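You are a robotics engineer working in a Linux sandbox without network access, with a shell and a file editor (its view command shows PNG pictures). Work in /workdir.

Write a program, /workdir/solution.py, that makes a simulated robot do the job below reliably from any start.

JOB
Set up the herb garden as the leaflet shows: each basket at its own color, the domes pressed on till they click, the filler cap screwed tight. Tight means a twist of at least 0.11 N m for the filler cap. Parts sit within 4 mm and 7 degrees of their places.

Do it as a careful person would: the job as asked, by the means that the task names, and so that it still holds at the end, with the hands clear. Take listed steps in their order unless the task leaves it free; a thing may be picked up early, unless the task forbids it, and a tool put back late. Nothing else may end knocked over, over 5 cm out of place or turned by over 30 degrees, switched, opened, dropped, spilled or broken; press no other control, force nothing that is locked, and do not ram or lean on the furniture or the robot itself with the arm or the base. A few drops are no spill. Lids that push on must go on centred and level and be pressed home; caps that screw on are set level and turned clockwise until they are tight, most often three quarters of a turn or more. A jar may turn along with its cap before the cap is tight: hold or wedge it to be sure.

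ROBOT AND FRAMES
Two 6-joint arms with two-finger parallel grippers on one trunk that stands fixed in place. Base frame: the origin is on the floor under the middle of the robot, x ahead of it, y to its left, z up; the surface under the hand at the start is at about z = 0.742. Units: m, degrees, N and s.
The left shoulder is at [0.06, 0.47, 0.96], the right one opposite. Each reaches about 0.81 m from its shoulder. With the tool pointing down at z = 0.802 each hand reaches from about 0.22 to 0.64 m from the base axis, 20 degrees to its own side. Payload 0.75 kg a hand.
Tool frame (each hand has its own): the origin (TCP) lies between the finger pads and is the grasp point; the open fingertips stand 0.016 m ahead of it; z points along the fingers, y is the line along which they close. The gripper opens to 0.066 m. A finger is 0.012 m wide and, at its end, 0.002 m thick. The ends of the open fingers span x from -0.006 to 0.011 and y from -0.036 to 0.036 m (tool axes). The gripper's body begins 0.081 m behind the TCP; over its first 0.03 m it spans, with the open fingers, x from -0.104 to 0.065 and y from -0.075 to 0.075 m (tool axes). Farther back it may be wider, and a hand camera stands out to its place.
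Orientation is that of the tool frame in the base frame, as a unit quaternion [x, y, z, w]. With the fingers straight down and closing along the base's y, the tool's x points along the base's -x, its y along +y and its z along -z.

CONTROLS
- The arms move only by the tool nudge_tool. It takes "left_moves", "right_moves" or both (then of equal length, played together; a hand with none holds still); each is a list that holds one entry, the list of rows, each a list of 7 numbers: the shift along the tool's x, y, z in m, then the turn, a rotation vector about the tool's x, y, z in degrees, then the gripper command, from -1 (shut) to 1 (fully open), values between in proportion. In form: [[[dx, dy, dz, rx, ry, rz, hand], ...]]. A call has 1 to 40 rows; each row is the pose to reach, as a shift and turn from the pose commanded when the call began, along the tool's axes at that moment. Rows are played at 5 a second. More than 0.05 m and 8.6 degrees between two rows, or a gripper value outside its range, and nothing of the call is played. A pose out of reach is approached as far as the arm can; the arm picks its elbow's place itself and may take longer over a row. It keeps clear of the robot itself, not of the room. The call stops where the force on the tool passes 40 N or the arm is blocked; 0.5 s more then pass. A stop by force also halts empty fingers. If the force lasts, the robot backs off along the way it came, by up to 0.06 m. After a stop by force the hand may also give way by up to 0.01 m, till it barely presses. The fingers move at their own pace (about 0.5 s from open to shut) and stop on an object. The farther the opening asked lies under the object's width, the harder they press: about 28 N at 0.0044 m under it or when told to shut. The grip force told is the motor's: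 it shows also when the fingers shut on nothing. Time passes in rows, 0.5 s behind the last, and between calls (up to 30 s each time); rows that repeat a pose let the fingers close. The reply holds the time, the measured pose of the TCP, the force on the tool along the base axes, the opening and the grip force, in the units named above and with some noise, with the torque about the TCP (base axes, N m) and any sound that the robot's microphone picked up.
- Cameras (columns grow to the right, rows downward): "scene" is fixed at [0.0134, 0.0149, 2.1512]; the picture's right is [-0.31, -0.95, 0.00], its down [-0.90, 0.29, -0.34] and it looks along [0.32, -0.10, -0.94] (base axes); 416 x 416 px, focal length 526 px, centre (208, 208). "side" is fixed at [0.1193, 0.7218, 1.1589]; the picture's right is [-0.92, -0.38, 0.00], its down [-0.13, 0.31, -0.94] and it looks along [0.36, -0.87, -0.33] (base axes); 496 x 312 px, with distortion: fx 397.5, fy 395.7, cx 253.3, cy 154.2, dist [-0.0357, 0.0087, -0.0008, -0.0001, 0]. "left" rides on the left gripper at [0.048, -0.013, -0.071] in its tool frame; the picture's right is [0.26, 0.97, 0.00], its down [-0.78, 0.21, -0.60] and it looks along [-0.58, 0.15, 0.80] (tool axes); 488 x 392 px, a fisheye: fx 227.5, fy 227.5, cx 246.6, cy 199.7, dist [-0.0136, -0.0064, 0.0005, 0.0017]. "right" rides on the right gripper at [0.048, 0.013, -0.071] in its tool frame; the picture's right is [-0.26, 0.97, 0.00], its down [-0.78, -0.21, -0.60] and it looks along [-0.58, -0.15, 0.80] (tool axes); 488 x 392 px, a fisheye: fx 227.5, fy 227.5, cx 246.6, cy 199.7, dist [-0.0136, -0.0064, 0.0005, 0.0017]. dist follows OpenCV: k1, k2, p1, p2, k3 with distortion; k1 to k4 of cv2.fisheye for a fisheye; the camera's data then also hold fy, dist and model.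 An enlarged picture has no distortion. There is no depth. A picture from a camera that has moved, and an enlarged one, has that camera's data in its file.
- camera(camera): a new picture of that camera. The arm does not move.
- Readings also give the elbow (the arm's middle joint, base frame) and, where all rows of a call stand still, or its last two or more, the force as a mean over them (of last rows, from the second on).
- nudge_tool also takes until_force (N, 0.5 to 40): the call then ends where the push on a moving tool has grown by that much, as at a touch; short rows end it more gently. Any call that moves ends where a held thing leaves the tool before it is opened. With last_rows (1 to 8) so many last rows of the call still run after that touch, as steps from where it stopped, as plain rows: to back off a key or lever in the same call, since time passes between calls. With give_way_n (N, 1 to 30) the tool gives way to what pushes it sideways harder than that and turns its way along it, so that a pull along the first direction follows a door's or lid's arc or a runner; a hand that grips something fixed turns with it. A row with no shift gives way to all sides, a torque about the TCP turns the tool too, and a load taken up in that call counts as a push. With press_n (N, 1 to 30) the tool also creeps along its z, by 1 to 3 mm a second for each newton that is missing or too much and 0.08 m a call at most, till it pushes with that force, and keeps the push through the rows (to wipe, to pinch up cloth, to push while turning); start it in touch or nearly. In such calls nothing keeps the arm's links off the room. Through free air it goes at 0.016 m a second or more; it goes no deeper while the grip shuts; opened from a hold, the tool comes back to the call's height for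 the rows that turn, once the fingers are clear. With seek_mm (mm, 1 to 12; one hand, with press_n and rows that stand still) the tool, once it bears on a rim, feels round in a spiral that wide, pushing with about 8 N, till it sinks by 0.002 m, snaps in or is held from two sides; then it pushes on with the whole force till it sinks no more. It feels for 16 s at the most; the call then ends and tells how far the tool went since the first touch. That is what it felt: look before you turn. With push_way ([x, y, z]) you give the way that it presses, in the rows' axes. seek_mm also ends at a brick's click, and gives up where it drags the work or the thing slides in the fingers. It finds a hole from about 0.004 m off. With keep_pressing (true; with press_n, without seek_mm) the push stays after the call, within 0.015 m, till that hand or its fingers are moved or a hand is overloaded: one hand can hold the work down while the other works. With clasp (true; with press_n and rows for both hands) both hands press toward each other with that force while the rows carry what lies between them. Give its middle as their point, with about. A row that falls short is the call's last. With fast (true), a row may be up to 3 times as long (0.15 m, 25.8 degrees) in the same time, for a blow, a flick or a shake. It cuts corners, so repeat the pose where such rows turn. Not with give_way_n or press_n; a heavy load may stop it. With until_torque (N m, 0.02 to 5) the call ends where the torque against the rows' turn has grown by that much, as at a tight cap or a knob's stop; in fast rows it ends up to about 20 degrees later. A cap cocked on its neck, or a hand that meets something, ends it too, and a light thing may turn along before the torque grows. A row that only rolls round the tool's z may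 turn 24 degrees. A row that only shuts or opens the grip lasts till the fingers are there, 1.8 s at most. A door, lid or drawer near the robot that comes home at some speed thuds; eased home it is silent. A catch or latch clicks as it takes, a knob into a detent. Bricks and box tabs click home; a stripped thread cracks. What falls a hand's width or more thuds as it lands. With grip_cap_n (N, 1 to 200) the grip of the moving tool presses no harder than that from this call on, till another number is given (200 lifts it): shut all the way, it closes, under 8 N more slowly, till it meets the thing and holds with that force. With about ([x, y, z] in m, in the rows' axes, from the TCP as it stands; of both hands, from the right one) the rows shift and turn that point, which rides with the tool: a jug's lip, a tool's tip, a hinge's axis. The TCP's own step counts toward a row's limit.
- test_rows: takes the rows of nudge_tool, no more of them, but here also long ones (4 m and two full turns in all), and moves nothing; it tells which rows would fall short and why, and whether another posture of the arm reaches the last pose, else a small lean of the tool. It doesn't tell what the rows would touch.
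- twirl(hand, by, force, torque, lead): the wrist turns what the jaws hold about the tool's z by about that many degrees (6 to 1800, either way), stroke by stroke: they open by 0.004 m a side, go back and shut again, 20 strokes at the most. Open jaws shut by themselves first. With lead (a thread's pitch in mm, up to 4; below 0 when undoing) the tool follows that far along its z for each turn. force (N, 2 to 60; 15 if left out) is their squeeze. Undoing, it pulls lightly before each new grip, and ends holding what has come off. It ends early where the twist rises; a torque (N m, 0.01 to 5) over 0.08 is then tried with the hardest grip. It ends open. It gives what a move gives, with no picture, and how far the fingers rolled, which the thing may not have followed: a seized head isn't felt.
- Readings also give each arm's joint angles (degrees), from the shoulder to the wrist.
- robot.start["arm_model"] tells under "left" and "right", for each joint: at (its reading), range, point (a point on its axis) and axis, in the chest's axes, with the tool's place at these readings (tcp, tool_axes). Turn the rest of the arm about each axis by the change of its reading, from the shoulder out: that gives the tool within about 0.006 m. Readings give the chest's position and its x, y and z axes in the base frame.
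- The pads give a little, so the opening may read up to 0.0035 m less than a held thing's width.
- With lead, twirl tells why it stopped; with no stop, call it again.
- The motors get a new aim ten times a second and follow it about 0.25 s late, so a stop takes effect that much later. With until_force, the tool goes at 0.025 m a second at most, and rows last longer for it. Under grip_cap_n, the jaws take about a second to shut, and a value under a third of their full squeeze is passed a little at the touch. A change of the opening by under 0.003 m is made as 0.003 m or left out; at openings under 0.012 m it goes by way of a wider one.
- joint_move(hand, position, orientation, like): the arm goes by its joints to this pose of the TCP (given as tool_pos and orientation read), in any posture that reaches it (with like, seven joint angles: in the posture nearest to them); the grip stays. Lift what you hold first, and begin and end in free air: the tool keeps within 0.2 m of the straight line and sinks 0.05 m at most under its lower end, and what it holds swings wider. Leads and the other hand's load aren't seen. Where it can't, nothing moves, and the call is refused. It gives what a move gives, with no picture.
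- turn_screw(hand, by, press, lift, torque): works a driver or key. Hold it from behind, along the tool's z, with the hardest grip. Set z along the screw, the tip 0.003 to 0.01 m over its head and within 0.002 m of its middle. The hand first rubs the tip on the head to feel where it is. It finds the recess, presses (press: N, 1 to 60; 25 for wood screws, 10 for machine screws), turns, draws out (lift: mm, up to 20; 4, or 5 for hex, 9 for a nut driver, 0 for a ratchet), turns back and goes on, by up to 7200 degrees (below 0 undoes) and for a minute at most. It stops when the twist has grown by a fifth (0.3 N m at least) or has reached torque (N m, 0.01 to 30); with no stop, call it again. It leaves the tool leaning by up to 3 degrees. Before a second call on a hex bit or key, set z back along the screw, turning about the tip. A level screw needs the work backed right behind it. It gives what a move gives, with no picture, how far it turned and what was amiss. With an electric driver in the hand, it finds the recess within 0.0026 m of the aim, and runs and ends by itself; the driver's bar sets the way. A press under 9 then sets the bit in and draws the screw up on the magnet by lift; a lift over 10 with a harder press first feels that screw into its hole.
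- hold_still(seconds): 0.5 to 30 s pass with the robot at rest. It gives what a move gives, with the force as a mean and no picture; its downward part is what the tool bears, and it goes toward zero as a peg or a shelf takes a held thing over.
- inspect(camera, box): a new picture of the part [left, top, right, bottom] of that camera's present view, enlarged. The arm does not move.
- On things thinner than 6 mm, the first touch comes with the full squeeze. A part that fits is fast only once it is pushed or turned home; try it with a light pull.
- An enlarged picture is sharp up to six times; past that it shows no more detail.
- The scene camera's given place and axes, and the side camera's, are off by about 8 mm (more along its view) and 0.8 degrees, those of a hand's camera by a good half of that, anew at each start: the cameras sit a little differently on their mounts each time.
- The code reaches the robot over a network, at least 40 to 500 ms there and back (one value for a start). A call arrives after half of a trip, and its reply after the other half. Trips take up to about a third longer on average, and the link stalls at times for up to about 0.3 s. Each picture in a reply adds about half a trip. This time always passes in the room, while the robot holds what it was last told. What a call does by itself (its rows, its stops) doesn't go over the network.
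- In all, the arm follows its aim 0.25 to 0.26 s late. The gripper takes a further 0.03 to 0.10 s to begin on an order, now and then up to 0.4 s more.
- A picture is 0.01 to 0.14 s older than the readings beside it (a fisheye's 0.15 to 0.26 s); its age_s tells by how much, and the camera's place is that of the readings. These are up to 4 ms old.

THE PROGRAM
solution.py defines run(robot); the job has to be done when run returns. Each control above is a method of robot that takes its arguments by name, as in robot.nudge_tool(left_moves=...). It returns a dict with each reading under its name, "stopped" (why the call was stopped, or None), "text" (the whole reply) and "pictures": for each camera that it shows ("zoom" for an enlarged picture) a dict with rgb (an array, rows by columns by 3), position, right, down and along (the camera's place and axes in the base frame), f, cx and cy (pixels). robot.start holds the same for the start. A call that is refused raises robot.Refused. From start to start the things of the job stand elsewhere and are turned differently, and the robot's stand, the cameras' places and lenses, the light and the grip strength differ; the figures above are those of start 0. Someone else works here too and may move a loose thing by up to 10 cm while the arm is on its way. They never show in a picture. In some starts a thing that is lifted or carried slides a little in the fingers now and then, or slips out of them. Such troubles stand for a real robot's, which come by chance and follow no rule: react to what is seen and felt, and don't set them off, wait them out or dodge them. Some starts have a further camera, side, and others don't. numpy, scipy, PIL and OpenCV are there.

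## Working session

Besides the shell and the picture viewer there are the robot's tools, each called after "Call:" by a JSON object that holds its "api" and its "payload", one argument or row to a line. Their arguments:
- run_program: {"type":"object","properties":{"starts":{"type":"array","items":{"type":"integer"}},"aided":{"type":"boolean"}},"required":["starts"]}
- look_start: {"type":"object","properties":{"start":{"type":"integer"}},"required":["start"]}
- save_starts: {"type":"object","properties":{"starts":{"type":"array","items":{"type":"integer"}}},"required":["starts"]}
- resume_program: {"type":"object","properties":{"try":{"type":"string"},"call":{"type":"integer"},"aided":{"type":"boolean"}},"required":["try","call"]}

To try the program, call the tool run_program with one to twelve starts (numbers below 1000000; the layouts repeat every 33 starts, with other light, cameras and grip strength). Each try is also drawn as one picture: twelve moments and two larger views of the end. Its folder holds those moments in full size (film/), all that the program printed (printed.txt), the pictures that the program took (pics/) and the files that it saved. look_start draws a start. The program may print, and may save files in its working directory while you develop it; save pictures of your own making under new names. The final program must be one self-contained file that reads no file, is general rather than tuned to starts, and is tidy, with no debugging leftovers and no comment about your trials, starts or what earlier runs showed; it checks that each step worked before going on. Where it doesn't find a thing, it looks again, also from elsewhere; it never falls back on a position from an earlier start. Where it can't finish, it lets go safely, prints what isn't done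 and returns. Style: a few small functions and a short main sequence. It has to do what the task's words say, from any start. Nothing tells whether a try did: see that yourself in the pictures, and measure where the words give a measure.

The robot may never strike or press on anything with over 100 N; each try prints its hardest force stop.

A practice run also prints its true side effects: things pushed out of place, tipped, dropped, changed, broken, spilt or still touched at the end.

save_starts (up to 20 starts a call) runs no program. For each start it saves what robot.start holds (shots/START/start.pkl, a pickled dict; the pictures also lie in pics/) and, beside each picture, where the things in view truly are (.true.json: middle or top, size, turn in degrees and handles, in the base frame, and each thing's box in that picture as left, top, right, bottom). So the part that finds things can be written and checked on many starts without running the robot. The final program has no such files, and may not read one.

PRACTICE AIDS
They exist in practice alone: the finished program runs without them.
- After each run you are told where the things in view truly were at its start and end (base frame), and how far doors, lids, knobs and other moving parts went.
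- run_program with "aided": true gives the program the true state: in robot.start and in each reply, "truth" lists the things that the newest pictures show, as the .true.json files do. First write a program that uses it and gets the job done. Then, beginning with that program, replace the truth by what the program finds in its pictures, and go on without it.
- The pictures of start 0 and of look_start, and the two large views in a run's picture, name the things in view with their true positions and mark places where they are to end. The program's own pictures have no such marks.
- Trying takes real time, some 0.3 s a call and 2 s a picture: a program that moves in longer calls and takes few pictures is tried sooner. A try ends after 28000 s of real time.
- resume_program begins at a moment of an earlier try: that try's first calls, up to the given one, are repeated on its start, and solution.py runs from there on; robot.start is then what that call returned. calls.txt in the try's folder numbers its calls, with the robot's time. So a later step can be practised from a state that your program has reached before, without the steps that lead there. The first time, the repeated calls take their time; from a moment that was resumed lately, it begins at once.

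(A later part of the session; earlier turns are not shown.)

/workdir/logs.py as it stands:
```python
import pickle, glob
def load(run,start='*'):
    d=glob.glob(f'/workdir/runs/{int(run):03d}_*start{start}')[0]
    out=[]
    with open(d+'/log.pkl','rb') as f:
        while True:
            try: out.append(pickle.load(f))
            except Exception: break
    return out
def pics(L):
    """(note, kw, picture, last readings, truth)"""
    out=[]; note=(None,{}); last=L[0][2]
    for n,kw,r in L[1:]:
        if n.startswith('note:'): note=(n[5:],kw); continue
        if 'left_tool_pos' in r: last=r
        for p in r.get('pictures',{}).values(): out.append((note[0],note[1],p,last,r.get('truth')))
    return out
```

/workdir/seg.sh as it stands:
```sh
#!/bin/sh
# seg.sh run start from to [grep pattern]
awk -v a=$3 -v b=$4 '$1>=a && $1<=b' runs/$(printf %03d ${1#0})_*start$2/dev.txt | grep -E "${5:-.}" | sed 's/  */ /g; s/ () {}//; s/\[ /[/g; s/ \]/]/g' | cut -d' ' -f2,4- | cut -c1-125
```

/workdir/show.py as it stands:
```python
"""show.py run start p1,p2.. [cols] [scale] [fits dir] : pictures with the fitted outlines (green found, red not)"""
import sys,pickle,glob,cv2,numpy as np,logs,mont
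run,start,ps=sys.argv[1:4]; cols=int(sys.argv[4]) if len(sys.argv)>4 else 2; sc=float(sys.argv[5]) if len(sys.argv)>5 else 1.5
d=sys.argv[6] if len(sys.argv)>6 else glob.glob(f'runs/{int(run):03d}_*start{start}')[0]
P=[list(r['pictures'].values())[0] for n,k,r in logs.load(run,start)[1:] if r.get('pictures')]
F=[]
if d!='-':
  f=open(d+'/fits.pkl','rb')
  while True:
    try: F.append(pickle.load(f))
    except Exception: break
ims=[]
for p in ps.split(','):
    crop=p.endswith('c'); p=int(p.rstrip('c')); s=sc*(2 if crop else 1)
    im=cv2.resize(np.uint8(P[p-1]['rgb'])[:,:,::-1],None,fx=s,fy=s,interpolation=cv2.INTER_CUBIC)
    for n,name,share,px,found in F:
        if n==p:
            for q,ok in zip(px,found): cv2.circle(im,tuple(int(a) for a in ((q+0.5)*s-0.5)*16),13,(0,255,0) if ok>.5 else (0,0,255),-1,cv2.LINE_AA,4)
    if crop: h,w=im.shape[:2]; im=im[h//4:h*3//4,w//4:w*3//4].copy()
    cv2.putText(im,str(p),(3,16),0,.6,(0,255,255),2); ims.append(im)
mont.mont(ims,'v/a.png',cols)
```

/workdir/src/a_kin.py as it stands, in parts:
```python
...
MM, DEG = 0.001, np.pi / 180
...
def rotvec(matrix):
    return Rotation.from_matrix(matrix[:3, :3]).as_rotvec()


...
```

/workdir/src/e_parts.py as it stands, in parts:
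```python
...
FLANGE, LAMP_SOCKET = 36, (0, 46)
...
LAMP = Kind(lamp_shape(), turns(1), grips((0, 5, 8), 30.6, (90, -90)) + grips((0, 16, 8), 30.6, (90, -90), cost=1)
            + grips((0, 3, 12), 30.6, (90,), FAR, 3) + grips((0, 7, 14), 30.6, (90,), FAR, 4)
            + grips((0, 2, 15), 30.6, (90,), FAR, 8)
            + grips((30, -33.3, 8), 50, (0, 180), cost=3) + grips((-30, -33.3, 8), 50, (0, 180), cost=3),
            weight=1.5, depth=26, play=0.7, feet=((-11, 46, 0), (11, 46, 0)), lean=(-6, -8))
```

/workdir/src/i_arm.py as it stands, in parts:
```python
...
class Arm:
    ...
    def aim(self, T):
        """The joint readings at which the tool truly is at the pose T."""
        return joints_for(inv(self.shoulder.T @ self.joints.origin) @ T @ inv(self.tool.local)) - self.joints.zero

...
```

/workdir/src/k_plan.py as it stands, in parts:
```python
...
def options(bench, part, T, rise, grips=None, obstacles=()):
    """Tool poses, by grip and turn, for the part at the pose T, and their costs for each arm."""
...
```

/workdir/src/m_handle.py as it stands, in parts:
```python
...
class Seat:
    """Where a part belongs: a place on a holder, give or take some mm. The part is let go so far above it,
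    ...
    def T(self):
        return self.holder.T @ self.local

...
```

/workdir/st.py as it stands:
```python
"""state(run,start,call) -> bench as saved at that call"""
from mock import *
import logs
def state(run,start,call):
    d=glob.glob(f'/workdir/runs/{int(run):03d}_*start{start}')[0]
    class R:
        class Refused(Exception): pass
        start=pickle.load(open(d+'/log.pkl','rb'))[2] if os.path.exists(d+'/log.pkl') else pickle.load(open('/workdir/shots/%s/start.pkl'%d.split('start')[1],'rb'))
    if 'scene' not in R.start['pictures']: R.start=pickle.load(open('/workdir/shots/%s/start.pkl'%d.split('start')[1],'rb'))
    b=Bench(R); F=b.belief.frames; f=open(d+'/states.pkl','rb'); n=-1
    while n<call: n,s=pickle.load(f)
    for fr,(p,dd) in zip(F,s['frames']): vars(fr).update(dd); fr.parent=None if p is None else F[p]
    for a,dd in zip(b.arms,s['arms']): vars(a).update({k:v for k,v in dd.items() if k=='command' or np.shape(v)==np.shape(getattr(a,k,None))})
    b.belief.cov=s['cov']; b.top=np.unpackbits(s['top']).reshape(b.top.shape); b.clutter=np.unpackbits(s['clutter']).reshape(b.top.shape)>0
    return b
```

```bash
cd /workdir; for d in runs/054*; do echo $d; grep -E "DROP|LANDING|FOUND" $d/dev.txt | awk '/DROP/{n=0} {n++; if(n<=4) print}' | cut -c1-130; done; cat shw.py
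```

```text
runs/054_start107
  46  102 p22 DROP pump 8 72 [ 0.3  -0.4   0.93]
  48  105 p22 LANDING [ 304.88 -404.47  743.05   -0.08   -0.47 -149.97] [ 0.3  -0.4   0.74]
  63  115 p33 FOUND pump table [ 0.3  -0.41  0.77] [-0.  0.  1.]
  95  185 p44 DROP deck 6 36 [0.38 0.35 0.94]
  97  188 p44 LANDING [383.92 352.71 754.29  -0.49  -4.54 -81.82] [0.38 0.35 0.75]
 112  197 p55 FOUND deck table [0.38 0.35 0.76] [-0.  0.  1.]
 193  329 p94 DROP filler cap 8 13 [ 0.39 -0.05  0.86]
 195  333 p94 LANDING [392.2  -51.24 794.29  -0.    -0.25  37.58] [ 0.39 -0.05  0.79]
 210  343 p105 FOUND filler cap table [ 0.39 -0.02  0.76] [-0.  0.  1.]
 320  481 p166 FOUND filler cap table [0.46 0.27 0.76] [-0.  0.  1.]
1782 2246 p984 DROP post 4 21 [ 0.35 -0.34  0.92]
1784 2249 p984 LANDING [ 346.4  -341.19  753.71   71.78   64.45   64.41] [ 0.35 -0.34  0.75]
1799 2261 p995 FOUND post table [ 0.35 -0.34  0.76] [ 0.  1. -0.]
1864 2367 p1031 FOUND lamp table [ 0.56 -0.36  0.76] [-0. -0.  1.]
1875 2392 p1035 DROP lamp 7 43 [ 0.53 -0.38  0.99]
1877 2396 p1035 LANDING [ 523.94 -376.63  800.33   -0.03   -1.01  -97.41] [ 0.52 -0.38  0.8 ]
1892 2404 p1046 FOUND lamp table [ 0.6  -0.37  0.76] [-0. -0.  1.]
runs/054_start112
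  46   97 p22 DROP pump 6 22 [ 0.39 -0.29  0.86]
  48  100 p22 LANDING [ 393.58 -288.51  797.84    0.57   -3.05  166.89] [ 0.39 -0.29  0.8 ]
  65  117 p34 FOUND pump table [ 0.37 -0.32  0.75] [0. 1. 0.]
 115  237 p52 DROP deck 4 14 [0.38 0.12 0.87]
 117  240 p52 LANDING [ 381.92  115.95  735.45    0.09   -0.29 -103.06] [0.38 0.12 0.74]
 132  251 p63 FOUND deck table [0.38 0.11 0.75] [-0. -0.  1.]
 176  326 p83 DROP filler cap 8 9 [ 0.47 -0.25  0.85]
 178  330 p83 LANDING [ 475.07 -253.16  803.62   -0.47    0.1   -98.21] [ 0.48 -0.25  0.8 ]
 193  340 p94 FOUND filler cap table [ 0.48 -0.25  0.84] [-0.02 -0.06  1.  ]
 350  529 p181 FOUND filler cap table [ 0.37 -0.14  0.74] [0. 0. 1.]
 581  967 p322 DROP post 5 23 [ 0.28 -0.47  0.91]
 583  970 p322 LANDING [ 281.24 -473.16  742.42  -64.41   76.7   -81.67] [ 0.28 -0.47  0.74]
 598  977 p333 FOUND post table [ 0.28 -0.47  0.74] [0. 1. 0.]
 628 1024 p350 FOUND post table [0.33 0.01 0.74] [-0.  1.  0.]
 676 1112 p373 DROP lamp 10 23 [ 0.51 -0.41  0.97]
 678 1116 p373 LANDING [ 513.11 -414.55  734.01    0.      0.27  -12.43] [ 0.51 -0.41  0.73]
 701 1146 p388 FOUND lamp table [ 0.49 -0.53  0.75] [0. 0. 1.]
 783 1274 p431 FOUND lamp table [ 0.49 -0.48  0.75] [-0.  0.  1.]
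runs/054_start127
  47   92 p23 DROP pump 6 24 [ 0.42 -0.3   0.86]
  49   94 p23 LANDING [ 414.82 -299.19  788.03    3.23    1.47    1.27] [ 0.41 -0.3   0.79]
  71  120 p38 FOUND pump table [ 0.39 -0.35  0.75] [0. 1. 0.]
 122  234 p56 DROP deck 8 45 [0.28 0.14 0.97]
 124  238 p56 LANDING [282.24 139.27 863.55   2.64 -12.32 -66.47] [0.28 0.14 0.86]
 140  247 p68 FOUND deck table [0.28 0.13 0.75] [0. 0. 1.]
 185  336 p87 DROP filler cap 5 17 [ 0.49 -0.32  0.84]
 187  339 p87 LANDING [ 489.61 -316.73  730.67    3.97    4.84  130.84] [ 0.49 -0.32  0.73]
 203  348 p99 FOUND filler cap table [ 0.49 -0.33  0.74] [ 0. -0.  1.]
 308  572 p126 DROP post 10 33 [ 0.45 -0.47  0.92]
 310  575 p126 LANDING [ 454.16 -467.86  758.12   69.02  -36.98  -24.08] [ 0.45 -0.47  0.76]
 326  583 p138 FOUND post table [ 0.44 -0.44  0.74] [-0.  1.  0.]
 391  683 p169 LANDING [ 633.66 -372.79  732.49   -0.76   -0.24  121.2 ] [ 0.63 -0.37  0.73]
 416  711 p184 DROP lamp 4 59 [ 0.63 -0.37  0.92]
 418  714 p184 LANDING [ 635.7  -371.2   735.6    -1.8     0.17  121.08] [ 0.64 -0.37  0.74]
 434  723 p196 FOUND lamp table [ 0.63 -0.37  0.75] [-0. -0.  1.]
runs/054_start132
  45  105 p21 DROP pump 8 38 [ 0.35 -0.23  0.87]
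  47  108 p21 LANDING [ 356.29 -232.53  746.23   -0.7    -7.52   60.27] [ 0.36 -0.23  0.75]
  61  118 p31 FOUND pump table [ 0.37 -0.22  0.77] [0. 0. 1.]
 126  242 p58 DROP deck 9 10 [0.34 0.02 0.79]
 128  246 p58 LANDING [340.95  24.26 744.69   0.37  -0.05 -90.15] [0.34 0.02 0.74]
 142  257 p68 FOUND deck table [0.34 0.02 0.76] [-0. -0.  1.]
 149  280 p70 LANDING [341.16  22.33 743.21   0.47   0.2  -90.11] [0.34 0.02 0.74]
 220  402 p110 DROP filler cap 8 10 [ 0.51 -0.28  0.86]
 222  406 p110 LANDING [ 508.85 -280.7   824.67   -0.34   -0.05  -95.36] [ 0.51 -0.28  0.82]
 238  427 p121 FOUND filler cap table [ 0.45 -0.35  0.76] [-0.  1.  0.]
 408  685 p214 FOUND filler cap table [ 0.49 -0.35  0.75] [-0.  0.  1.]
1846 2580 p1024 DROP post 7 23 [ 0.35 -0.49  0.92]
1848 2583 p1024 LANDING [ 349.79 -486.23  771.39  -68.25   62.09  -95.25] [ 0.35 -0.49  0.77]
1862 2591 p1034 FOUND post table [ 0.35 -0.49  0.75] [-0.  1. -0.]
1914 2691 p1059 DROP lamp 7 34 [ 0.47 -0.51  0.98]
1916 2694 p1059 LANDING [ 473.74 -507.02  745.95   -0.24   -0.64   86.04] [ 0.47 -0.51  0.75]
2132 3163 p1168 FOUND lamp table [ 0.52 -0.5   0.79] [-0.08 -0.04  1.  ]
2465 3900 p1336 FOUND lamp table [ 0.61 -0.51  0.76] [ 0. -0.  1.]
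runs/054_start143
  46   94 p22 DROP pump 6 15 [ 0.35 -0.07  0.82]
  48   97 p22 LANDING [347.93 -64.47 728.17  -0.04  -0.77 137.09] [ 0.35 -0.06  0.73]
  63  107 p33 FOUND pump table [ 0.35 -0.06  0.75] [ 0. -0.  1.]
  94  168 p44 DROP deck 5 13 [0.36 0.26 0.85]
  96  171 p44 LANDING [356.82 255.52 763.21  -1.25   0.29 -84.72] [0.36 0.26 0.76]
 111  179 p55 FOUND deck table [0.35 0.24 0.75] [-0. -0.  1.]
 157  251 p76 DROP filler cap 7 11 [ 0.39 -0.05  0.83]
 159  256 p76 LANDING [388.69 -50.   730.59  -0.54   0.41  29.8 ] [ 0.39 -0.05  0.73]
 174  266 p87 FOUND filler cap table [ 0.5  -0.08  0.74] [-0.  0.  1.]
 373  475 p199 FOUND filler cap table [0.31 0.43 0.74] [-0.  0.  1.]
1744 1946 p983 DROP post 8 20 [ 0.46 -0.25  0.84]
1746 1949 p983 LANDING [ 464.41 -249.31  799.62   72.47  -78.83  -70.6 ] [ 0.46 -0.25  0.8 ]
1761 1958 p994 FOUND post table [ 0.46 -0.24  0.74] [ 0.  1. -0.]
1840 2089 p1035 FOUND lamp table [ 0.65 -0.28  0.75] [ 0. -0.  1.]
runs/054_start89
  53   91 p31 FOUND pump table [ 0.44 -0.51  0.75] [-0.  0.  1.]
  62  110 p34 DROP pump 10 20 [ 0.52 -0.25  0.85]
  64  114 p34 LANDING [ 520.64 -258.85  727.82  -11.45    6.17  -52.97] [ 0.52 -0.26  0.73]
  83  136 p47 FOUND pump table [ 0.42 -0.35  0.74] [-0.  1.  0.]
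  90  165 p49 LANDING [ 392.07 -342.2   753.15   74.3    60.35   60.33] [ 0.39 -0.34  0.75]
 139  249 p72 DROP deck 4 11 [0.33 0.07 0.83]
 141  252 p72 LANDING [320.42  75.63 793.56  -0.85  -0.2  -78.88] [0.32 0.08 0.79]
runs/054_start95
  45   98 p21 DROP pump 4 15 [ 0.39 -0.26  0.87]
  47  101 p21 LANDING [ 389.04 -256.67  743.87    0.35    0.09 -164.38] [ 0.39 -0.26  0.74]
  61  109 p31 FOUND pump table [ 0.39 -0.28  0.77] [ 0. -0.  1.]
 107  190 p47 DROP deck 6 13 [0.4  0.2  0.87]
 109  193 p47 LANDING [399.98 201.23 812.54  -0.08   1.02 -93.78] [0.4  0.2  0.81]
 123  201 p57 FOUND deck table [0.38 0.22 0.79] [0.12 0.34 0.93]
 141  223 p69 FOUND deck table [0.39 0.21 0.79] [0.12 0.36 0.93]
runs/054_start99
  46  108 p22 DROP pump 9 38 [ 0.36 -0.23  0.88]
  48  112 p22 LANDING [ 359.82 -230.11  748.34   -1.23   -8.58   68.95] [ 0.36 -0.23  0.75]
  71  149 p37 FOUND pump table [ 0.39 -0.23  0.77] [-0.  0.  1.]
  95  196 p53 FOUND pump table [ 0.39 -0.23  0.77] [-0.  0.  1.]
 318  838 p190 DROP deck 4 10 [0.37 0.12 0.87]
 320  842 p190 LANDING [375.59 122.33 744.45  -0.21  -0.59 -92.92] [0.38 0.12 0.74]
 335  853 p201 FOUND deck table [0.38 0.12 0.76] [-0.  0.  1.]
 377  940 p219 DROP filler cap 5 10 [ 0.44 -0.37  0.87]
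 379  944 p219 LANDING [ 443.2  -368.12  743.73   -0.5     0.46 -101.09] [ 0.44 -0.37  0.74]
 394  954 p230 FOUND filler cap table [ 0.44 -0.36  0.76] [0. 0. 1.]
 490 1205 p250 LANDING [ 308.7  -476.15  750.52   74.58   60.03   59.8 ] [ 0.31 -0.48  0.75]
 514 1243 p264 DROP post 6 17 [ 0.4  -0.46  0.92]
 516 1247 p264 LANDING [ 399.8  -462.35  753.58   63.13  -77.73  -74.68] [ 0.4  -0.46  0.75]
 531 1255 p275 FOUND post table [ 0.4  -0.47  0.76] [-0.  1. -0.]
 623 1418 p319 DROP lamp 4 34 [ 0.49 -0.52  0.92]
 625 1423 p319 LANDING [ 493.84 -522.01  746.44    0.28    0.54   79.58] [ 0.49 -0.52  0.75]
 640 1431 p330 FOUND lamp table [ 0.47 -0.52  0.76] [ 0. -0.  1.]
"""shw.py cols scale run:start:p[c],p.. ... : like show.py over several tries"""
import sys,subprocess,cv2,mont,os
cols,sc=int(sys.argv[1]),sys.argv[2]; ims=[]
import pickle,glob,numpy as np,logs
for a in sys.argv[3:]:
    run,start,ps=a.split(':'); d=glob.glob(f'runs/{int(run):03d}_*start{start}')[0]
    P=[list(r['pictures'].values())[0] for n,k,r in logs.load(run,start)[1:] if r.get('pictures')]
    F=[]; f=open(d+'/fits.pkl','rb')
    while True:
        try: F.append(pickle.load(f))
        except Exception: break
    for p in ps.split(','):
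        crop='c' in p; raw='r' in p; p=int(p.rstrip('cr')); s=float(sc)*(2 if crop else 1)
        im=cv2.resize(np.uint8(P[p-1]['rgb'])[:,:,::-1],None,fx=s,fy=s,interpolation=cv2.INTER_CUBIC)
        for n,name,share,px,found in F:
            if n==p and not raw:
                for q,ok in zip(px,found): cv2.circle(im,tuple(int(a) for a in ((q+0.5)*s-0.5)*16),13,(0,255,0) if ok>.5 else (0,0,255),-1,cv2.LINE_AA,4)
        if crop: h,w=im.shape[:2]; u=int(float(os.environ.get('UP',0.1))*h); im=im[h//4-u:h*3//4-u,w//4:w*3//4].copy()
        cv2.putText(im,f'{start}:{p}',(3,16),0,.6,(0,255,255),2); ims.append(im)
    del P
mont.mont(ims,'v/a.png',cols)
```

```bash
cd /workdir; python3 shw.py 4 0.9 54:107:106cr,107cr,108cr,109cr 54:143:88cr,89cr,90cr 54:132:122cr,123cr,124cr 54:112:95cr,96cr; sed -n 20,94p src/e_parts.py
```

```text
    for e in (-1, 1):
        s.line((e * 15.5, 57, 65.7), (e * 15.5, 80, 65.7), 5, e * X)
        s.line((e * 15.5, 80, 5), (e * 15.5, 80, 65), 5, e * X)
        s.line((x + e * 24, y - 17, 13.8), (x + e * 24, y + 17, 13.8), 4, e * X)
        for f in (-1, 1):
            s.line((x + e * 14, y + f * 19, 13.8), (x + e * 22, y + f * 19, 13.8), 2, f * Y)
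    return s


def deck_shape():
    s = Shape(box(-150, 150, -55, 55, LIP, DECK_TOP), cone(12, DECK_TOP, 12, NECK_TOP, at=NECK),
              box(-145, 145, -50, 50, 0, LIP))
    s.frame(-150, 150, -55, 55, DECK_TOP, (30, 12), 1, gap=2)
    s.frame(-150, 150, -55, 55, LIP, (30, 12), 1, gap=2)
    for x, y in HOLES:
        s.circle(15.5, DECK_TOP, 16, x, y)
        s.frame(x - 22.1, x + 22.1, -52, -36.7, DECK_TOP + 0.2, (6, 3), -1, gap=1)
    s.circle(12, NECK_TOP, 12, *NECK)
    s.circle(9, NECK_TOP, 12, *NECK, step=1)
    s.block(-29.8, 29.8, 22, 34, 7, 30.8, 2.5, (4, 1, 1))
    return s


def basket_shape():
    s = Shape(cone(12.4, 0, 14.7, FLANGE), cone(21, FLANGE, 21, 39), cone(15.5, 39, 15.5, 50))
    for r, z, count in ((15.5, 50, 24), (13.4, 50, 24), (21, FLANGE, 32), (21, 39, 32), (12.4, 0.2, 24)):
        s.circle(r, z, count)
    s.side((0, 0, 0), 12.4, (0, 0, FLANGE), 14.7, 8)
    s.side((0, 0, 39), 15.5, (0, 0, 50), 15.5, 3)
    return s


def sponge_shape():
    s = Shape(cone(9.1, 0, 11.9, 34), cone(11.9, 34, 11.8, 56))
    s.circle(11.8, 56, 24)
    s.circle(9.1, 0.1, 24)
    s.circle(3, 56.1, 6, step=1)
    s.side((0, 0, 0), 9.1, (0, 0, 34), 11.9, 10)
    s.side((0, 0, 34), 11.9, (0, 0, 56), 11.8, 7)
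    return s


def dome_shape():
    s = Shape(cone(19.1, 0, 18.95, 21), cone(18.95, 21, 15.8, 28.3), cone(15.8, 28.3, 8.4, 31.5))
    s.circle(19.1, 0.1, 48)
    s.side((0, 0, 0), 19.1, (0, 0, 21), 18.95, 8)
    s.shoulder(8.3, 21.3, 10.5, 40)
    s.circle(16, 28.8, 40, step=-2)
    return s


def pump_shape():
    s = Shape(cone(5, 34, 5, 46))
    s.block(-19.9, 19.9, -14.9, 14.9, 0, 33.8, 2.5, (10, 8, 8))
    s.circle(5, 46, 14)
    s.circle(3.2, 46, 10, step=1)
    return s


def cap_shape():
    s = Shape(cone(16.5, 0, 16.2, 15.3, 4, 17))
    s.circle(16.5, 0.2, 40)
    s.circle(16.2, 15.3, 32)
    s.side((0, 0, 0), 16.5, (0, 0, 14), 16.5, 5)
    return s


def post_shape():
    s = Shape()
    s.block(-10.75, 10.75, -7.9, 7.9, -79.9, 79.9, 0.3, (8, 6, 24))
    return s


def lamp_shape():
    s = Shape()
```

View /workdir/v/a.png

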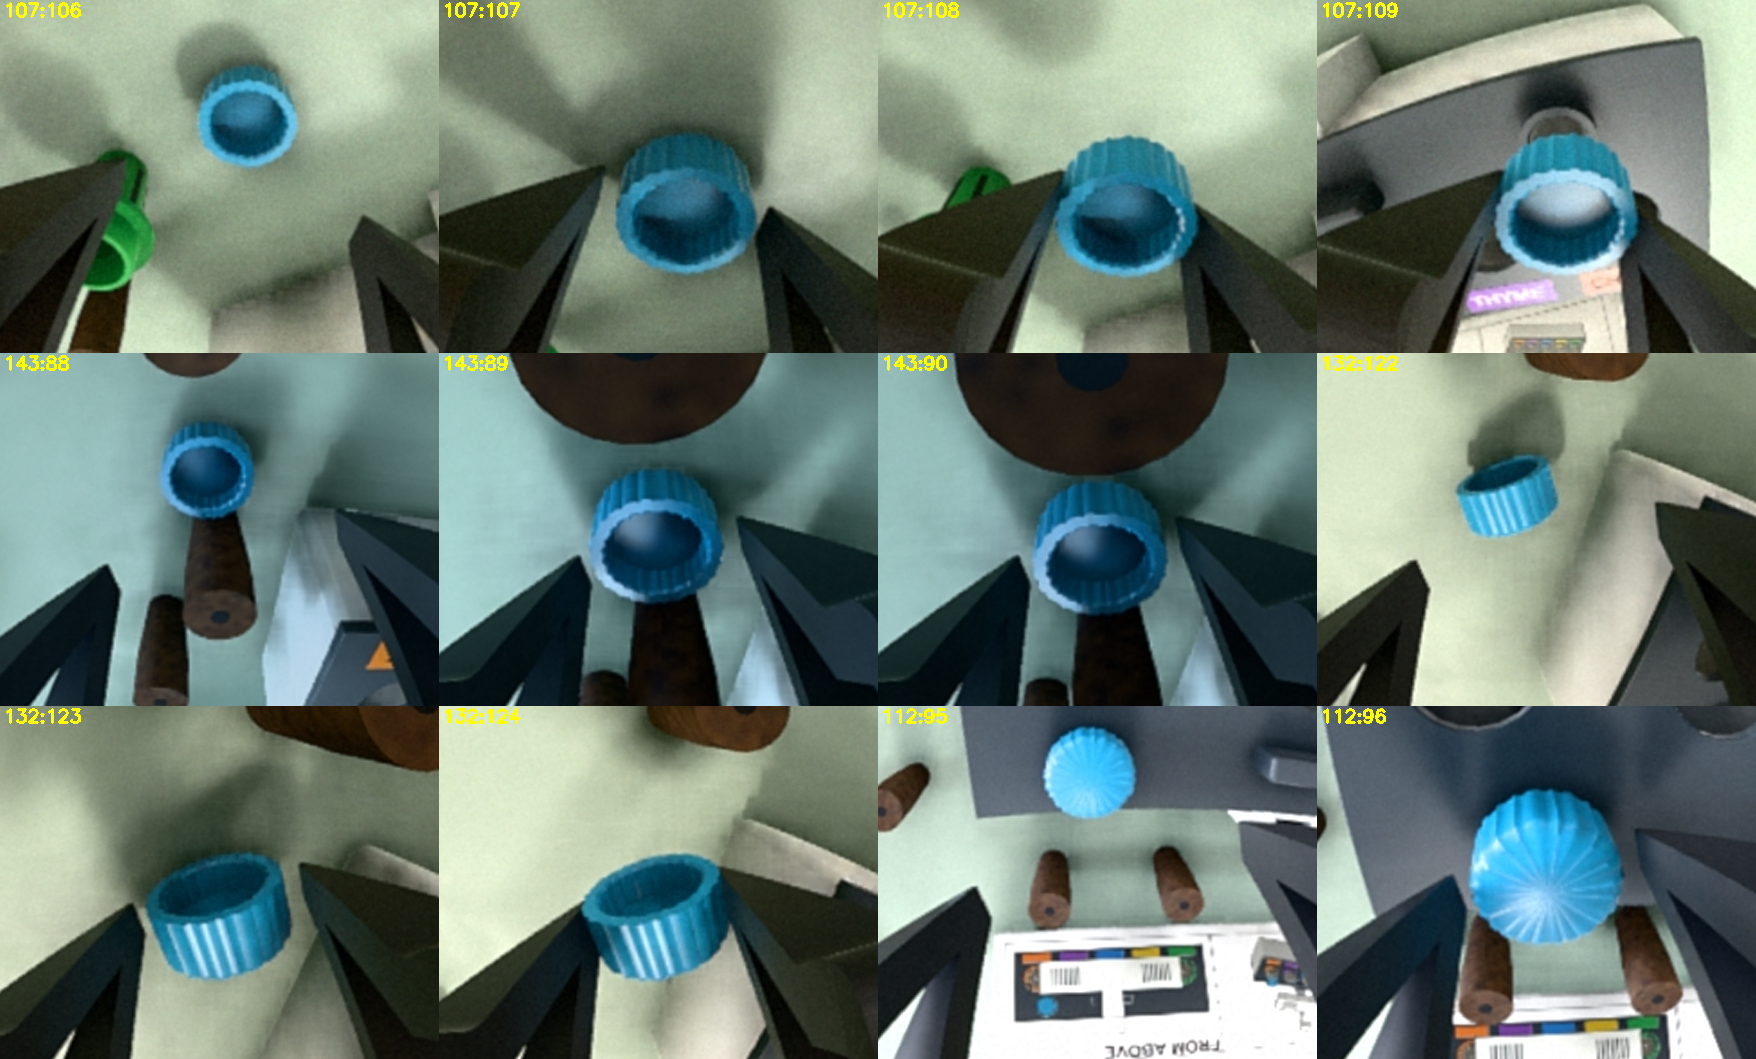

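```bash
cd /workdir; ./seg.sh 054 89 139 165 'wide\|PERCH\|TROUBLE\|FOUND' | head -12; ./seg.sh 054 95 120 175 | grep -v "fit.* tank" | cut -c1-170 | head -50;  ./seg.sh 054 99 48 96 'wide\|PERCH\|TROUBLE\|FOUND\|pump' | cut -c1-150 | head -30
```

```text
123 p57 wide deck p 54 0.81 329 [0.38 0.21 0.78] [4.67 -20.93 -107.1]
123 p57 PERCH [(array([0.38, 0.21, 0.03]), array([4.69, -21.05, -107.08]))]
123 p57 fit scene deck 0.78 301 m 1.87 [-0. -0. -0.1 0. -0. 0.]
123 p57 FOUND deck table [0.38 0.22 0.79] [0.12 0.34 0.93]
123 p57 PLAN deck [0.38 0.21] left tilt 27 width 0.012 stop None
124 p57 travel left [0.4 0.21 0.87] miss [-0.27 0.21 -1.03] q [-27. 12. 121. -48. 32. 123.]
125 p58 fit left deck 0.92 143 m 1.96 [2.5 1.8 10.4 6.3 -1. 0.1]
126 p58 line left miss [-0.22 0.49 -1.15] [0.07 0.09 0.18] F [5.7, -1.0, -2.5] w 22.0 ()
127 p58 line left miss [5.58 -2.21 16.49] [-1.52 -1.56 0.37] F [-9.0, 8.2, 25.1] w 21.7 0
128 p59 fit left deck 0.93 130 m 1.84 [0.7 7.7 -4. 0.6 0.7 1.]
128 p59 TROUBLE it is not between the fingers
131 p59 travel left [0.21 0.58 1.08] miss [-1.09 0.26 -0.38] q [36. -33. 117. 1. 96. 2.]
141 p69 wide deck p 66 0.79 329 [0.39 0.21 0.78] [7.13 -22.64 -105.45]
141 p69 PERCH [(array([0.39, 0.21, 0.03]), array([7.14, -22.76, -105.44]))]
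141 p69 fit scene deck 0.78 329 m 1.90 [0. 0. -0. 0. -0. 0.]
141 p69 FOUND deck table [0.39 0.21 0.79] [0.12 0.36 0.93]
141 p69 PLAN deck [0.39 0.21] left tilt -37 width 0.012 stop None
142 p69 travel left [0.41 0.22 0.87] miss [-0.12 -0.07 0.61] q [-21. 16. 121. -64. 38. -38.]
143 p70 fit left deck 0.83 231 m 2.08 [2.8 2.2 10.6 5.6 -1.2 0.1]
144 p70 line left miss [0.27 -0.32 -1.15] [0.13 0.02 -0.03] F [1.2, -1.4, 2.8] w 22.0 ()
145 p70 TEXT stops so far: 1, the hardest at 40 N
145 p70 TEXT stopped in row 5 (left hand): the force on the tool passed its limit at 40 N (the readings are from after the st
145 p70 TROUBLE stopped in row 5 (left hand): the force on the tool passed its limit at 40 N (the readings are from after the
146 p70 TEXT stops so far: 1, the hardest at 40 N
147 p70 TEXT stops so far: 1, the hardest at 40 N
148 p70 TEXT stops so far: 1, the hardest at 40 N
148 p70 travel left [0.21 0.58 1.08] miss [0.19 -0.25 0.14] q [36. -33. 116. 0. 96. 3.]
158 p80 wide deck p 77 0.29 320 [0.43 0.18 0.82] [6.2 -4.81 -89.44]
158 p80 PERCH []
159 p80 TEXT stops so far: 1, the hardest at 40 N
159 p80 travel left [0.35 0.24 0.87] miss [0.26 0.09 -0.51] q [-39. 2. 129. 1. 28. -0.]
160 p81 wide deck p 81 0.29 206 [0.43 0.16 0.82] [-9.22 -16.26 -98.81]
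160 p81 PERCH []
161 p81 TEXT stops so far: 1, the hardest at 40 N
161 p81 travel left [0.29 0.29 0.92] miss [0.24 -0.47 0.01] q [-40. -23. 150. 3. 17. -2.]
162 p82 wide deck p 82 0.36 221 [0.4 0.16 0.85] [-12.38 -5.36 -80.52]
162 p82 PERCH []
163 p82 TEXT stops so far: 1, the hardest at 40 N
163 p82 travel left [0.21 0.58 1.08] miss [0.1 -2.15 -0.37] q [36. -33. 117. 0. 96. 2.]
164 p82 TEXT stops so far: 1, the hardest at 40 N
164 p82 travel right [0.29 -0.58 0.99] miss [1.1 -1.45 -0.29] q [-24. -10. 116. -2. 85. 3.]
165 p83 wide deck p 83 0.00 0 [0.4 0.2 0.81] [-0.08 1.02 -93.78]
165 p83 PERCH []
166 p83 TEXT stops so far: 1, the hardest at 40 N
166 p83 travel right [0.53 -0.55 0.99] miss [0.17 -0.22 -0.22] q [-9. 32. 56. -2. 102. 3.]
167 p84 wide deck p 84 0.00 0 [0.4 0.2 0.81] [-0.08 1.02 -93.78]
167 p84 PERCH []
168 p84 TEXT stops so far: 1, the hardest at 40 N
168 p84 travel right [0.5 -0.29 0.99] miss [-0.47 -1.89 -0.85] q [23. 32. 57. -1. 101. 3.]
169 p85 wide deck p 85 0.00 0 [0.4 0.2 0.81] [-0.08 1.02 -93.78]
```

```bash
cd /workdir; cat seg.sh; ./seg.sh 054 89 139 165 'wide|TROUBLE|FOUND' | head -5;  ./seg.sh 054 99 48 96 'wide|TROUBLE|FOUND|pump' | cut -c1-120 | head -16; ./seg.sh 054 132 1914 1945 'wide|TROUBLE|FOUND|lamp' | cut -c1-120 | head -8; ./seg.sh 054 112 676 730 'wide|TROUBLE|FOUND|lamp' | cut -c1-120 | head -20
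```

```text
#!/bin/sh
# seg.sh run start from to [grep pattern]
awk -v a=$3 -v b=$4 '$1>=a && $1<=b' runs/$(printf %03d ${1#0})_*start$2/dev.txt | grep -E "${5:-.}" | sed 's/  */ /g; s/ () {}//; s/\[ /[/g; s/ \]/]/g' | cut -d' ' -f2,4- | cut -c1-125
141 p72 TROUBLE dropped by the harness
156 p83 wide deck p 79 0.53 312 [0.32 0.08 0.78] [-3.82 29.69 -83.16]
165 p87 wide deck p 87 0.32 203 [0.31 0.03 0.81] [-2.06 8.43 -87.59]
48 p22 TROUBLE dropped by the harness
63 p33 wide pump p 29 0.68 103 [0.39 -0.23 0.74] [-8.19 -4.09 42.78]
63 p33 fit scene pump 0.95 73 m 0.90 [-1.3 -0. -1.5 0. 3.7 -0.]
65 p34 wide pump p 34 0.45 90 [0.4 -0.21 0.77] [-17.77 -3.91 54.95]
67 p35 wide pump p 35 0.00 0 [0.36 -0.23 0.75] [-1.23 -8.58 68.95]
69 p36 wide pump p 36 0.00 0 [0.36 -0.23 0.75] [-1.23 -8.58 68.95]
71 p37 wide pump p 37 0.71 92 [0.4 -0.23 0.74] [-8.95 -9.28 84.]
71 p37 fit right pump 0.71 87 m 0.69 [0.7 3.6 0.1 0. -0. -0.2]
71 p37 FOUND pump table [0.39 -0.23 0.77] [-0. 0. 1.]
71 p37 PLAN pump [0.39 -0.23] right tilt -20 width 0.04 stop None
73 p38 fit right pump 0.52 87 m 0.64 [-0.9 -2.1 -0.1 0. 0. -0.8]
73 p38 TROUBLE it is not where it was
87 p49 wide pump p 45 0.43 94 [0.4 -0.21 0.78] [-8.73 -0.39 84.26]
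87 p49 fit scene pump 0.88 73 m 0.84 [-1.6 -0. -1.6 0. 3.6 0.]
89 p50 wide pump p 50 0.59 72 [0.4 -0.22 0.72] [1.99 -0.14 83.23]
91 p51 wide pump p 51 0.00 0 [0.36 -0.23 0.75] [-1.23 -8.58 68.95]
2691 DROP lamp 7 34 [0.47 -0.51 0.98]
2694 TROUBLE dropped by the harness
2703 wide lamp p 1068 0.38 265 [0.54 -0.51 0.74] [5.68 17.37 90.14]
2715 fit right lamp 0.26 233 m 0.55 [-0.1 0.5 -2.7 -3.2 -3.2 0.8]
2719 fit right lamp 0.29 190 m 0.57 [-2.2 -0.4 0.7 -1.1 4. -4.2]
2722 fit right lamp 0.34 222 m 0.98 [0.5 2. 2.8 -1. -1.8 -1.1]
2727 wide lamp p 1073 0.44 260 [0.54 -0.5 0.76] [2.86 11.81 90.03]
2732 wide lamp p 1074 0.29 231 [0.51 -0.5 0.72] [-1.6 6.08 90.6]
676 p373 DROP lamp 10 23 [0.51 -0.41 0.97]
678 p373 TROUBLE dropped by the harness
693 p384 wide lamp p 378 0.27 272 [0.5 -0.46 0.74] [-7.02 0.02 -13.89]
695 p385 fit right lamp 0.32 227 m 0.72 [-1. 1. -0.9 -0.5 -0.3 -0.9]
697 p386 fit right lamp 0.41 189 m 0.90 [-1.7 -1.1 -1.3 -3.4 1.1 1.3]
699 p387 fit right lamp 0.31 233 m 0.66 [-4.1 -0.1 -3.3 0.2 -0.9 1.3]
701 p388 wide lamp p 388 0.37 209 [0.5 -0.46 0.74] [-3.99 -4.06 -13.65]
701 p388 fit right lamp 0.62 226 m 1.00 [1. 0.6 0.2 0. 0. 0.9]
701 p388 FOUND lamp table [0.49 -0.53 0.75] [0. 0. 1.]
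701 p388 PLAN lamp [0.49 -0.53] right tilt -0 width 0.030600000000000002 stop None
703 p389 fit right lamp 0.72 104 m 1.26 [1.1 -1.6 -0.2 0.1 -0. -0.2]
706 p390 fit right lamp 0.69 60 m 1.10 [-0.9 0.1 0.2 0.1 -0.1 0.3]
709 p391 fit right lamp 0.80 54 m 1.39 [1.3 0.9 1.9 1.6 -0.6 0.1]
711 p392 fit right lamp 0.84 55 m 1.38 [0.7 0.1 0.4 0.5 -0.5 0.3]
714 p394 fit right lamp 0.77 55 m 1.38 [-0.2 -0. 0. 0.1 0.1 -0.1]
715 p395 fit left lamp 0.26 215 m 0.47 [-0.2 0.6 -0.7 -0.1 0.1 -0.1]
717 p396 fit right lamp 0.91 54 m 1.41 [0. 0. -0.3 -0.7 0. 0.]
718 p397 fit left lamp 0.29 203 m 0.74 [0. 0.6 -0.2 0. -0. 0.1]
720 p398 fit right lamp 0.82 54 m 1.32 [-0.1 0. -0.3 0.3 -0.1 -0.2]
721 p399 fit left lamp 0.30 204 m 0.76 [-0.1 0.5 -0.3 -0.2 0.1 0.2]
```

```bash
cd /workdir; python3 shw.py 4 0.9 54:89:79r,87r 54:95:58,59,81r 54:99:37cr,38cr 54:132:1073r 54:112:388r,389
```

```text
(no output)
```

View /workdir/v/a.png

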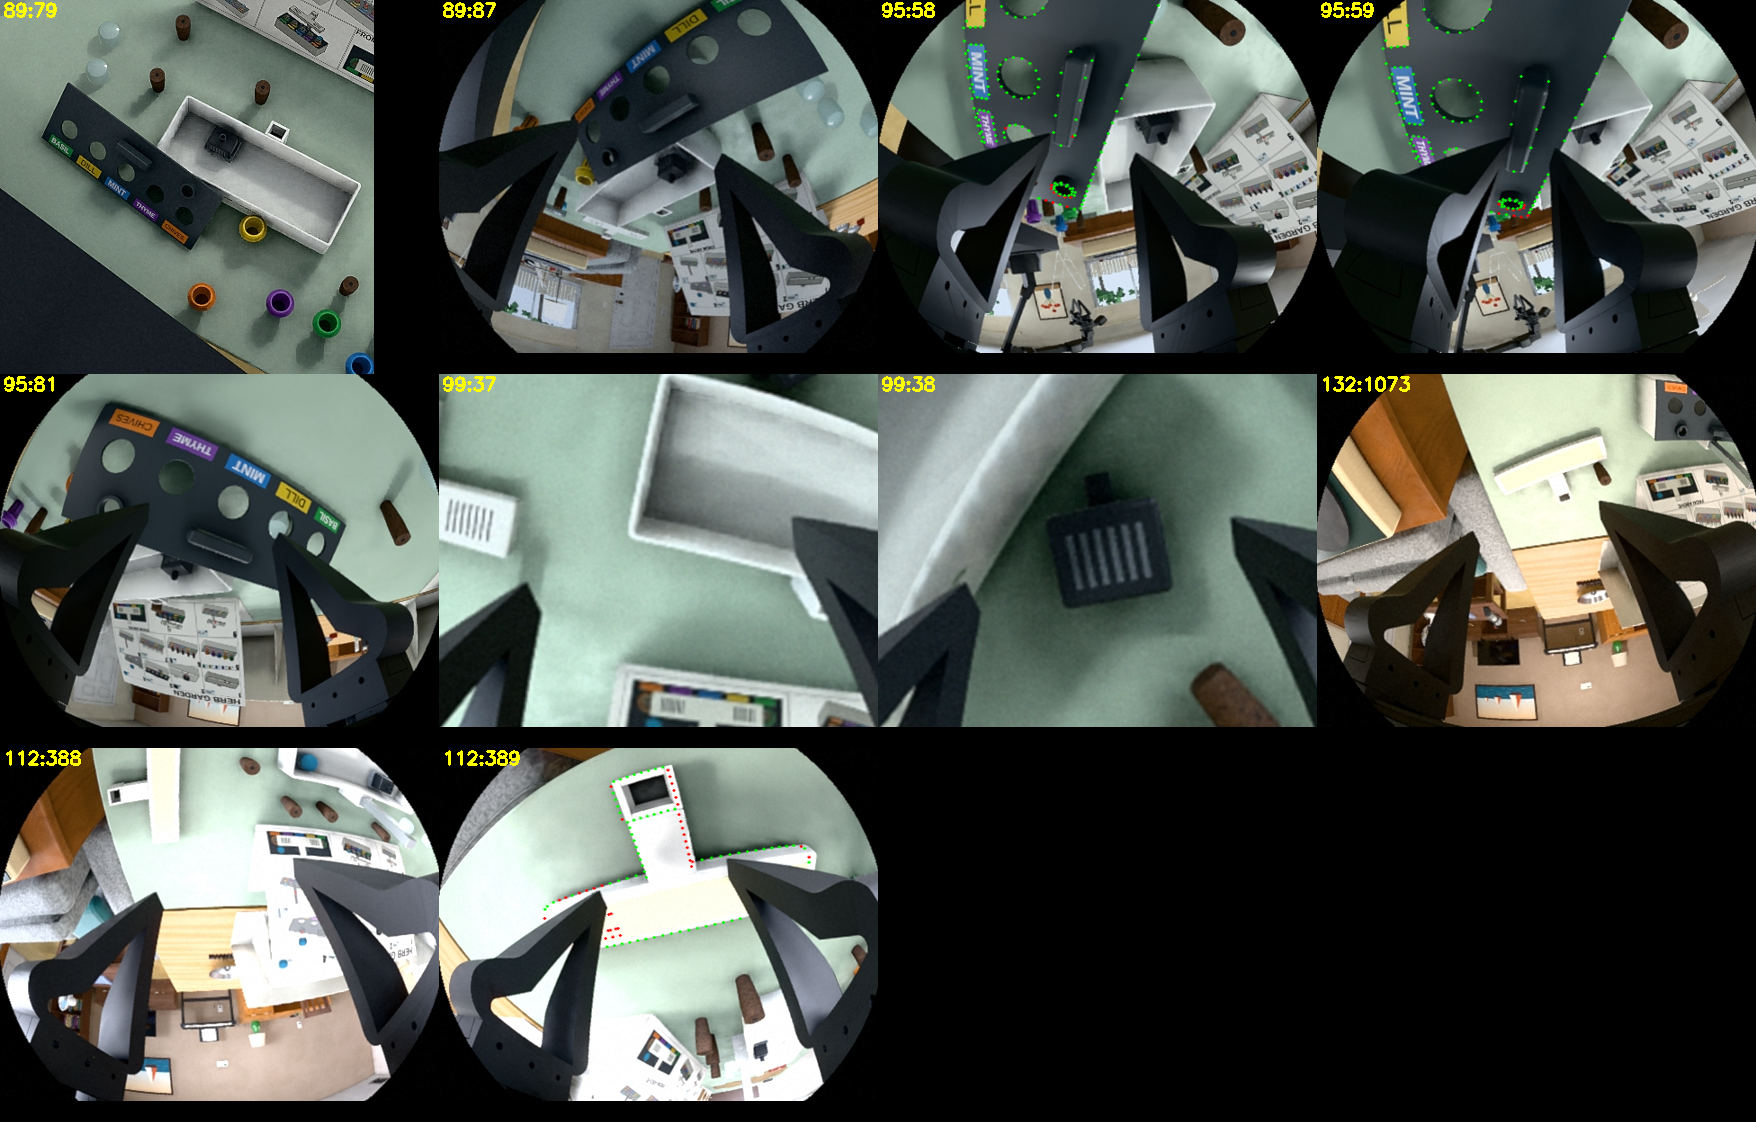

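```bash
cd /workdir; grep STEP runs/054_start143/dev.txt; grep -h "PLAN lamp" runs/0*_start{11,44,77,110}/dev.txt; cat > t.py <<'E'
from st import *
call=[int(l.split()[0]) for l in open('runs/054_start143/dev.txt') if 'STEP lamp' in l][0]
b=state(54,143,call); p=b.lamp
print(p.T[:3,3], rotvec(p.T)/DEG, b.post.T, b.post.parent.name)
tools,c=options(b,p,p.T,0.03); print('take',c.min(2).round(0)[1])
seat=Seat(b.post, (0, -LAMP_SOCKET[1], 80 - LAMP.depth / MM), within=8)
tools2,c=options(b,p,seat.T,0.036); print('leave',c.min(2).round(0))
q=b.arms[1].aim(tools[:,0])/DEG; print(q[np.isfinite(q).all(1)].round(0))
E
python3 t.py
```

```text
  37   76 p19 STEP pump
  85  149 p41 STEP deck
 143  225 p71 STEP filler cap
1733 1927 p979 STEP post
1823 2069 p1024 STEP lamp
 887 1520 p312 PLAN lamp [ 0.65 -0.29] right tilt 20 width 0.030600000000000002 stop [0.34 0.05]
 906 1560 p319 PLAN lamp [0.34 0.05] left tilt -21 width 0.030600000000000002 stop None
 808 1367 p294 PLAN lamp [ 0.65 -0.28] right tilt -20 width 0.030600000000000002 stop [ 0.36 -0.1 ]
 827 1407 p301 PLAN lamp [ 0.36 -0.1 ] left tilt 31 width 0.030600000000000002 stop None
2028 2577 p1110 PLAN lamp [ 0.65 -0.28] right tilt 20 width 0.05 stop [ 0.42 -0.  ]
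2042 2607 p1115 PLAN lamp [0.42 0.  ] left tilt -21 width 0.030600000000000002 stop None
[ 0.65 -0.29  0.73] [  0.13  -0.13 162.23] [[ 0.2   0.98  0.01  0.6 ]
 [-0.98  0.2  -0.    0.13]
 [-0.   -0.01  1.    0.84]
 [ 0.    0.    0.    1.  ]] tank
take [26. 24. 24.  9. inf inf inf inf inf inf inf inf  4.  4.  6. 10. 27. 25. 24. 27. inf inf inf inf inf inf inf inf inf inf inf  9.  4.  5.  7. 11. inf inf inf inf inf inf inf inf inf inf inf inf inf inf inf inf inf inf
 inf  9.  7.  6.  7. inf inf inf inf inf inf inf  9.  5.  7.  9. 13. inf inf inf inf inf inf inf inf inf inf inf inf inf inf inf 10.]
leave [[inf inf inf inf inf inf  5.  3.  4. inf inf inf inf inf inf inf inf inf inf inf inf inf inf  4.  5.  9.  5.  4.  7. inf inf inf inf inf inf inf  8.  6.  6.  6.  7. 10.  7.  7.  7.  8. 10. 12. 13. 11. 11. 11. 12. 14.
  16. inf inf inf inf inf inf  6.  5.  6. inf inf inf inf inf inf inf inf inf  9.  4.  4.  5.  8. 11.  7.  5.  4.  4.  7. inf inf inf]
 [inf inf inf inf inf inf inf inf inf inf inf inf inf inf inf inf inf inf inf inf inf inf inf inf inf inf inf inf inf inf inf inf inf inf inf inf inf inf inf inf inf inf inf inf inf inf inf inf inf inf inf inf inf inf
  inf inf inf inf inf inf inf inf inf inf inf inf inf inf inf inf inf inf inf inf inf inf inf inf inf inf inf inf inf inf inf inf inf]]
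[[   4.   61.   59.   50.   54.   86.]
 [   7.   61.   54.   35.   57.   99.]
 [  10.   63.   46.   22.   63.  111.]
 [  13.   69.   33.   11.   74.  120.]
 [  14.   72.   27.   11.   77.  -59.]
 [  11.   64.   43.   22.   65.  -68.]
 [   8.   62.   52.   35.   58.  -80.]
 [   5.   61.   58.   49.   55.  -93.]
 [   2.   62.   61.   64.   56. -106.]
 [   3.   60.   61.   50.   54.   84.]
 [   6.   60.   56.   36.   56.   97.]
 [   9.   62.   49.   22.   62.  109.]
 [  12.   66.   38.   11.   72.  118.]
 [  13.   68.   34.   11.   74.  -61.]
 [  10.   63.   47.   22.   63.  -70.]
 [   7.   60.   55.   35.   57.  -81.]
 [   4.   60.   60.   50.   55.  -95.]
 [   1.   62.   63.   64.   56. -108.]
 [  31.   54.   73.  -52.   38.  -90.]
 [  28.   55.   66.  -31.   43. -111.]
 [  26.   58.   56.  -16.   53. -126.]
 [  23.   65.   41.   -5.   68. -135.]
 [  23.   67.   36.   -5.   70.   44.]
 [  25.   59.   53.  -15.   55.   52.]
 [  28.   56.   64.  -30.   44.   67.]
 [  30.   54.   72.  -51.   38.   88.]
 [  32.   55.   77.  -74.   39.  111.]
 [  22.   77.   18.  -12.   71. -136.]
 [  23.   67.   41.  -23.   52.   54.]]grep: runs/0*_start44/dev.txt: No such file or directory
```

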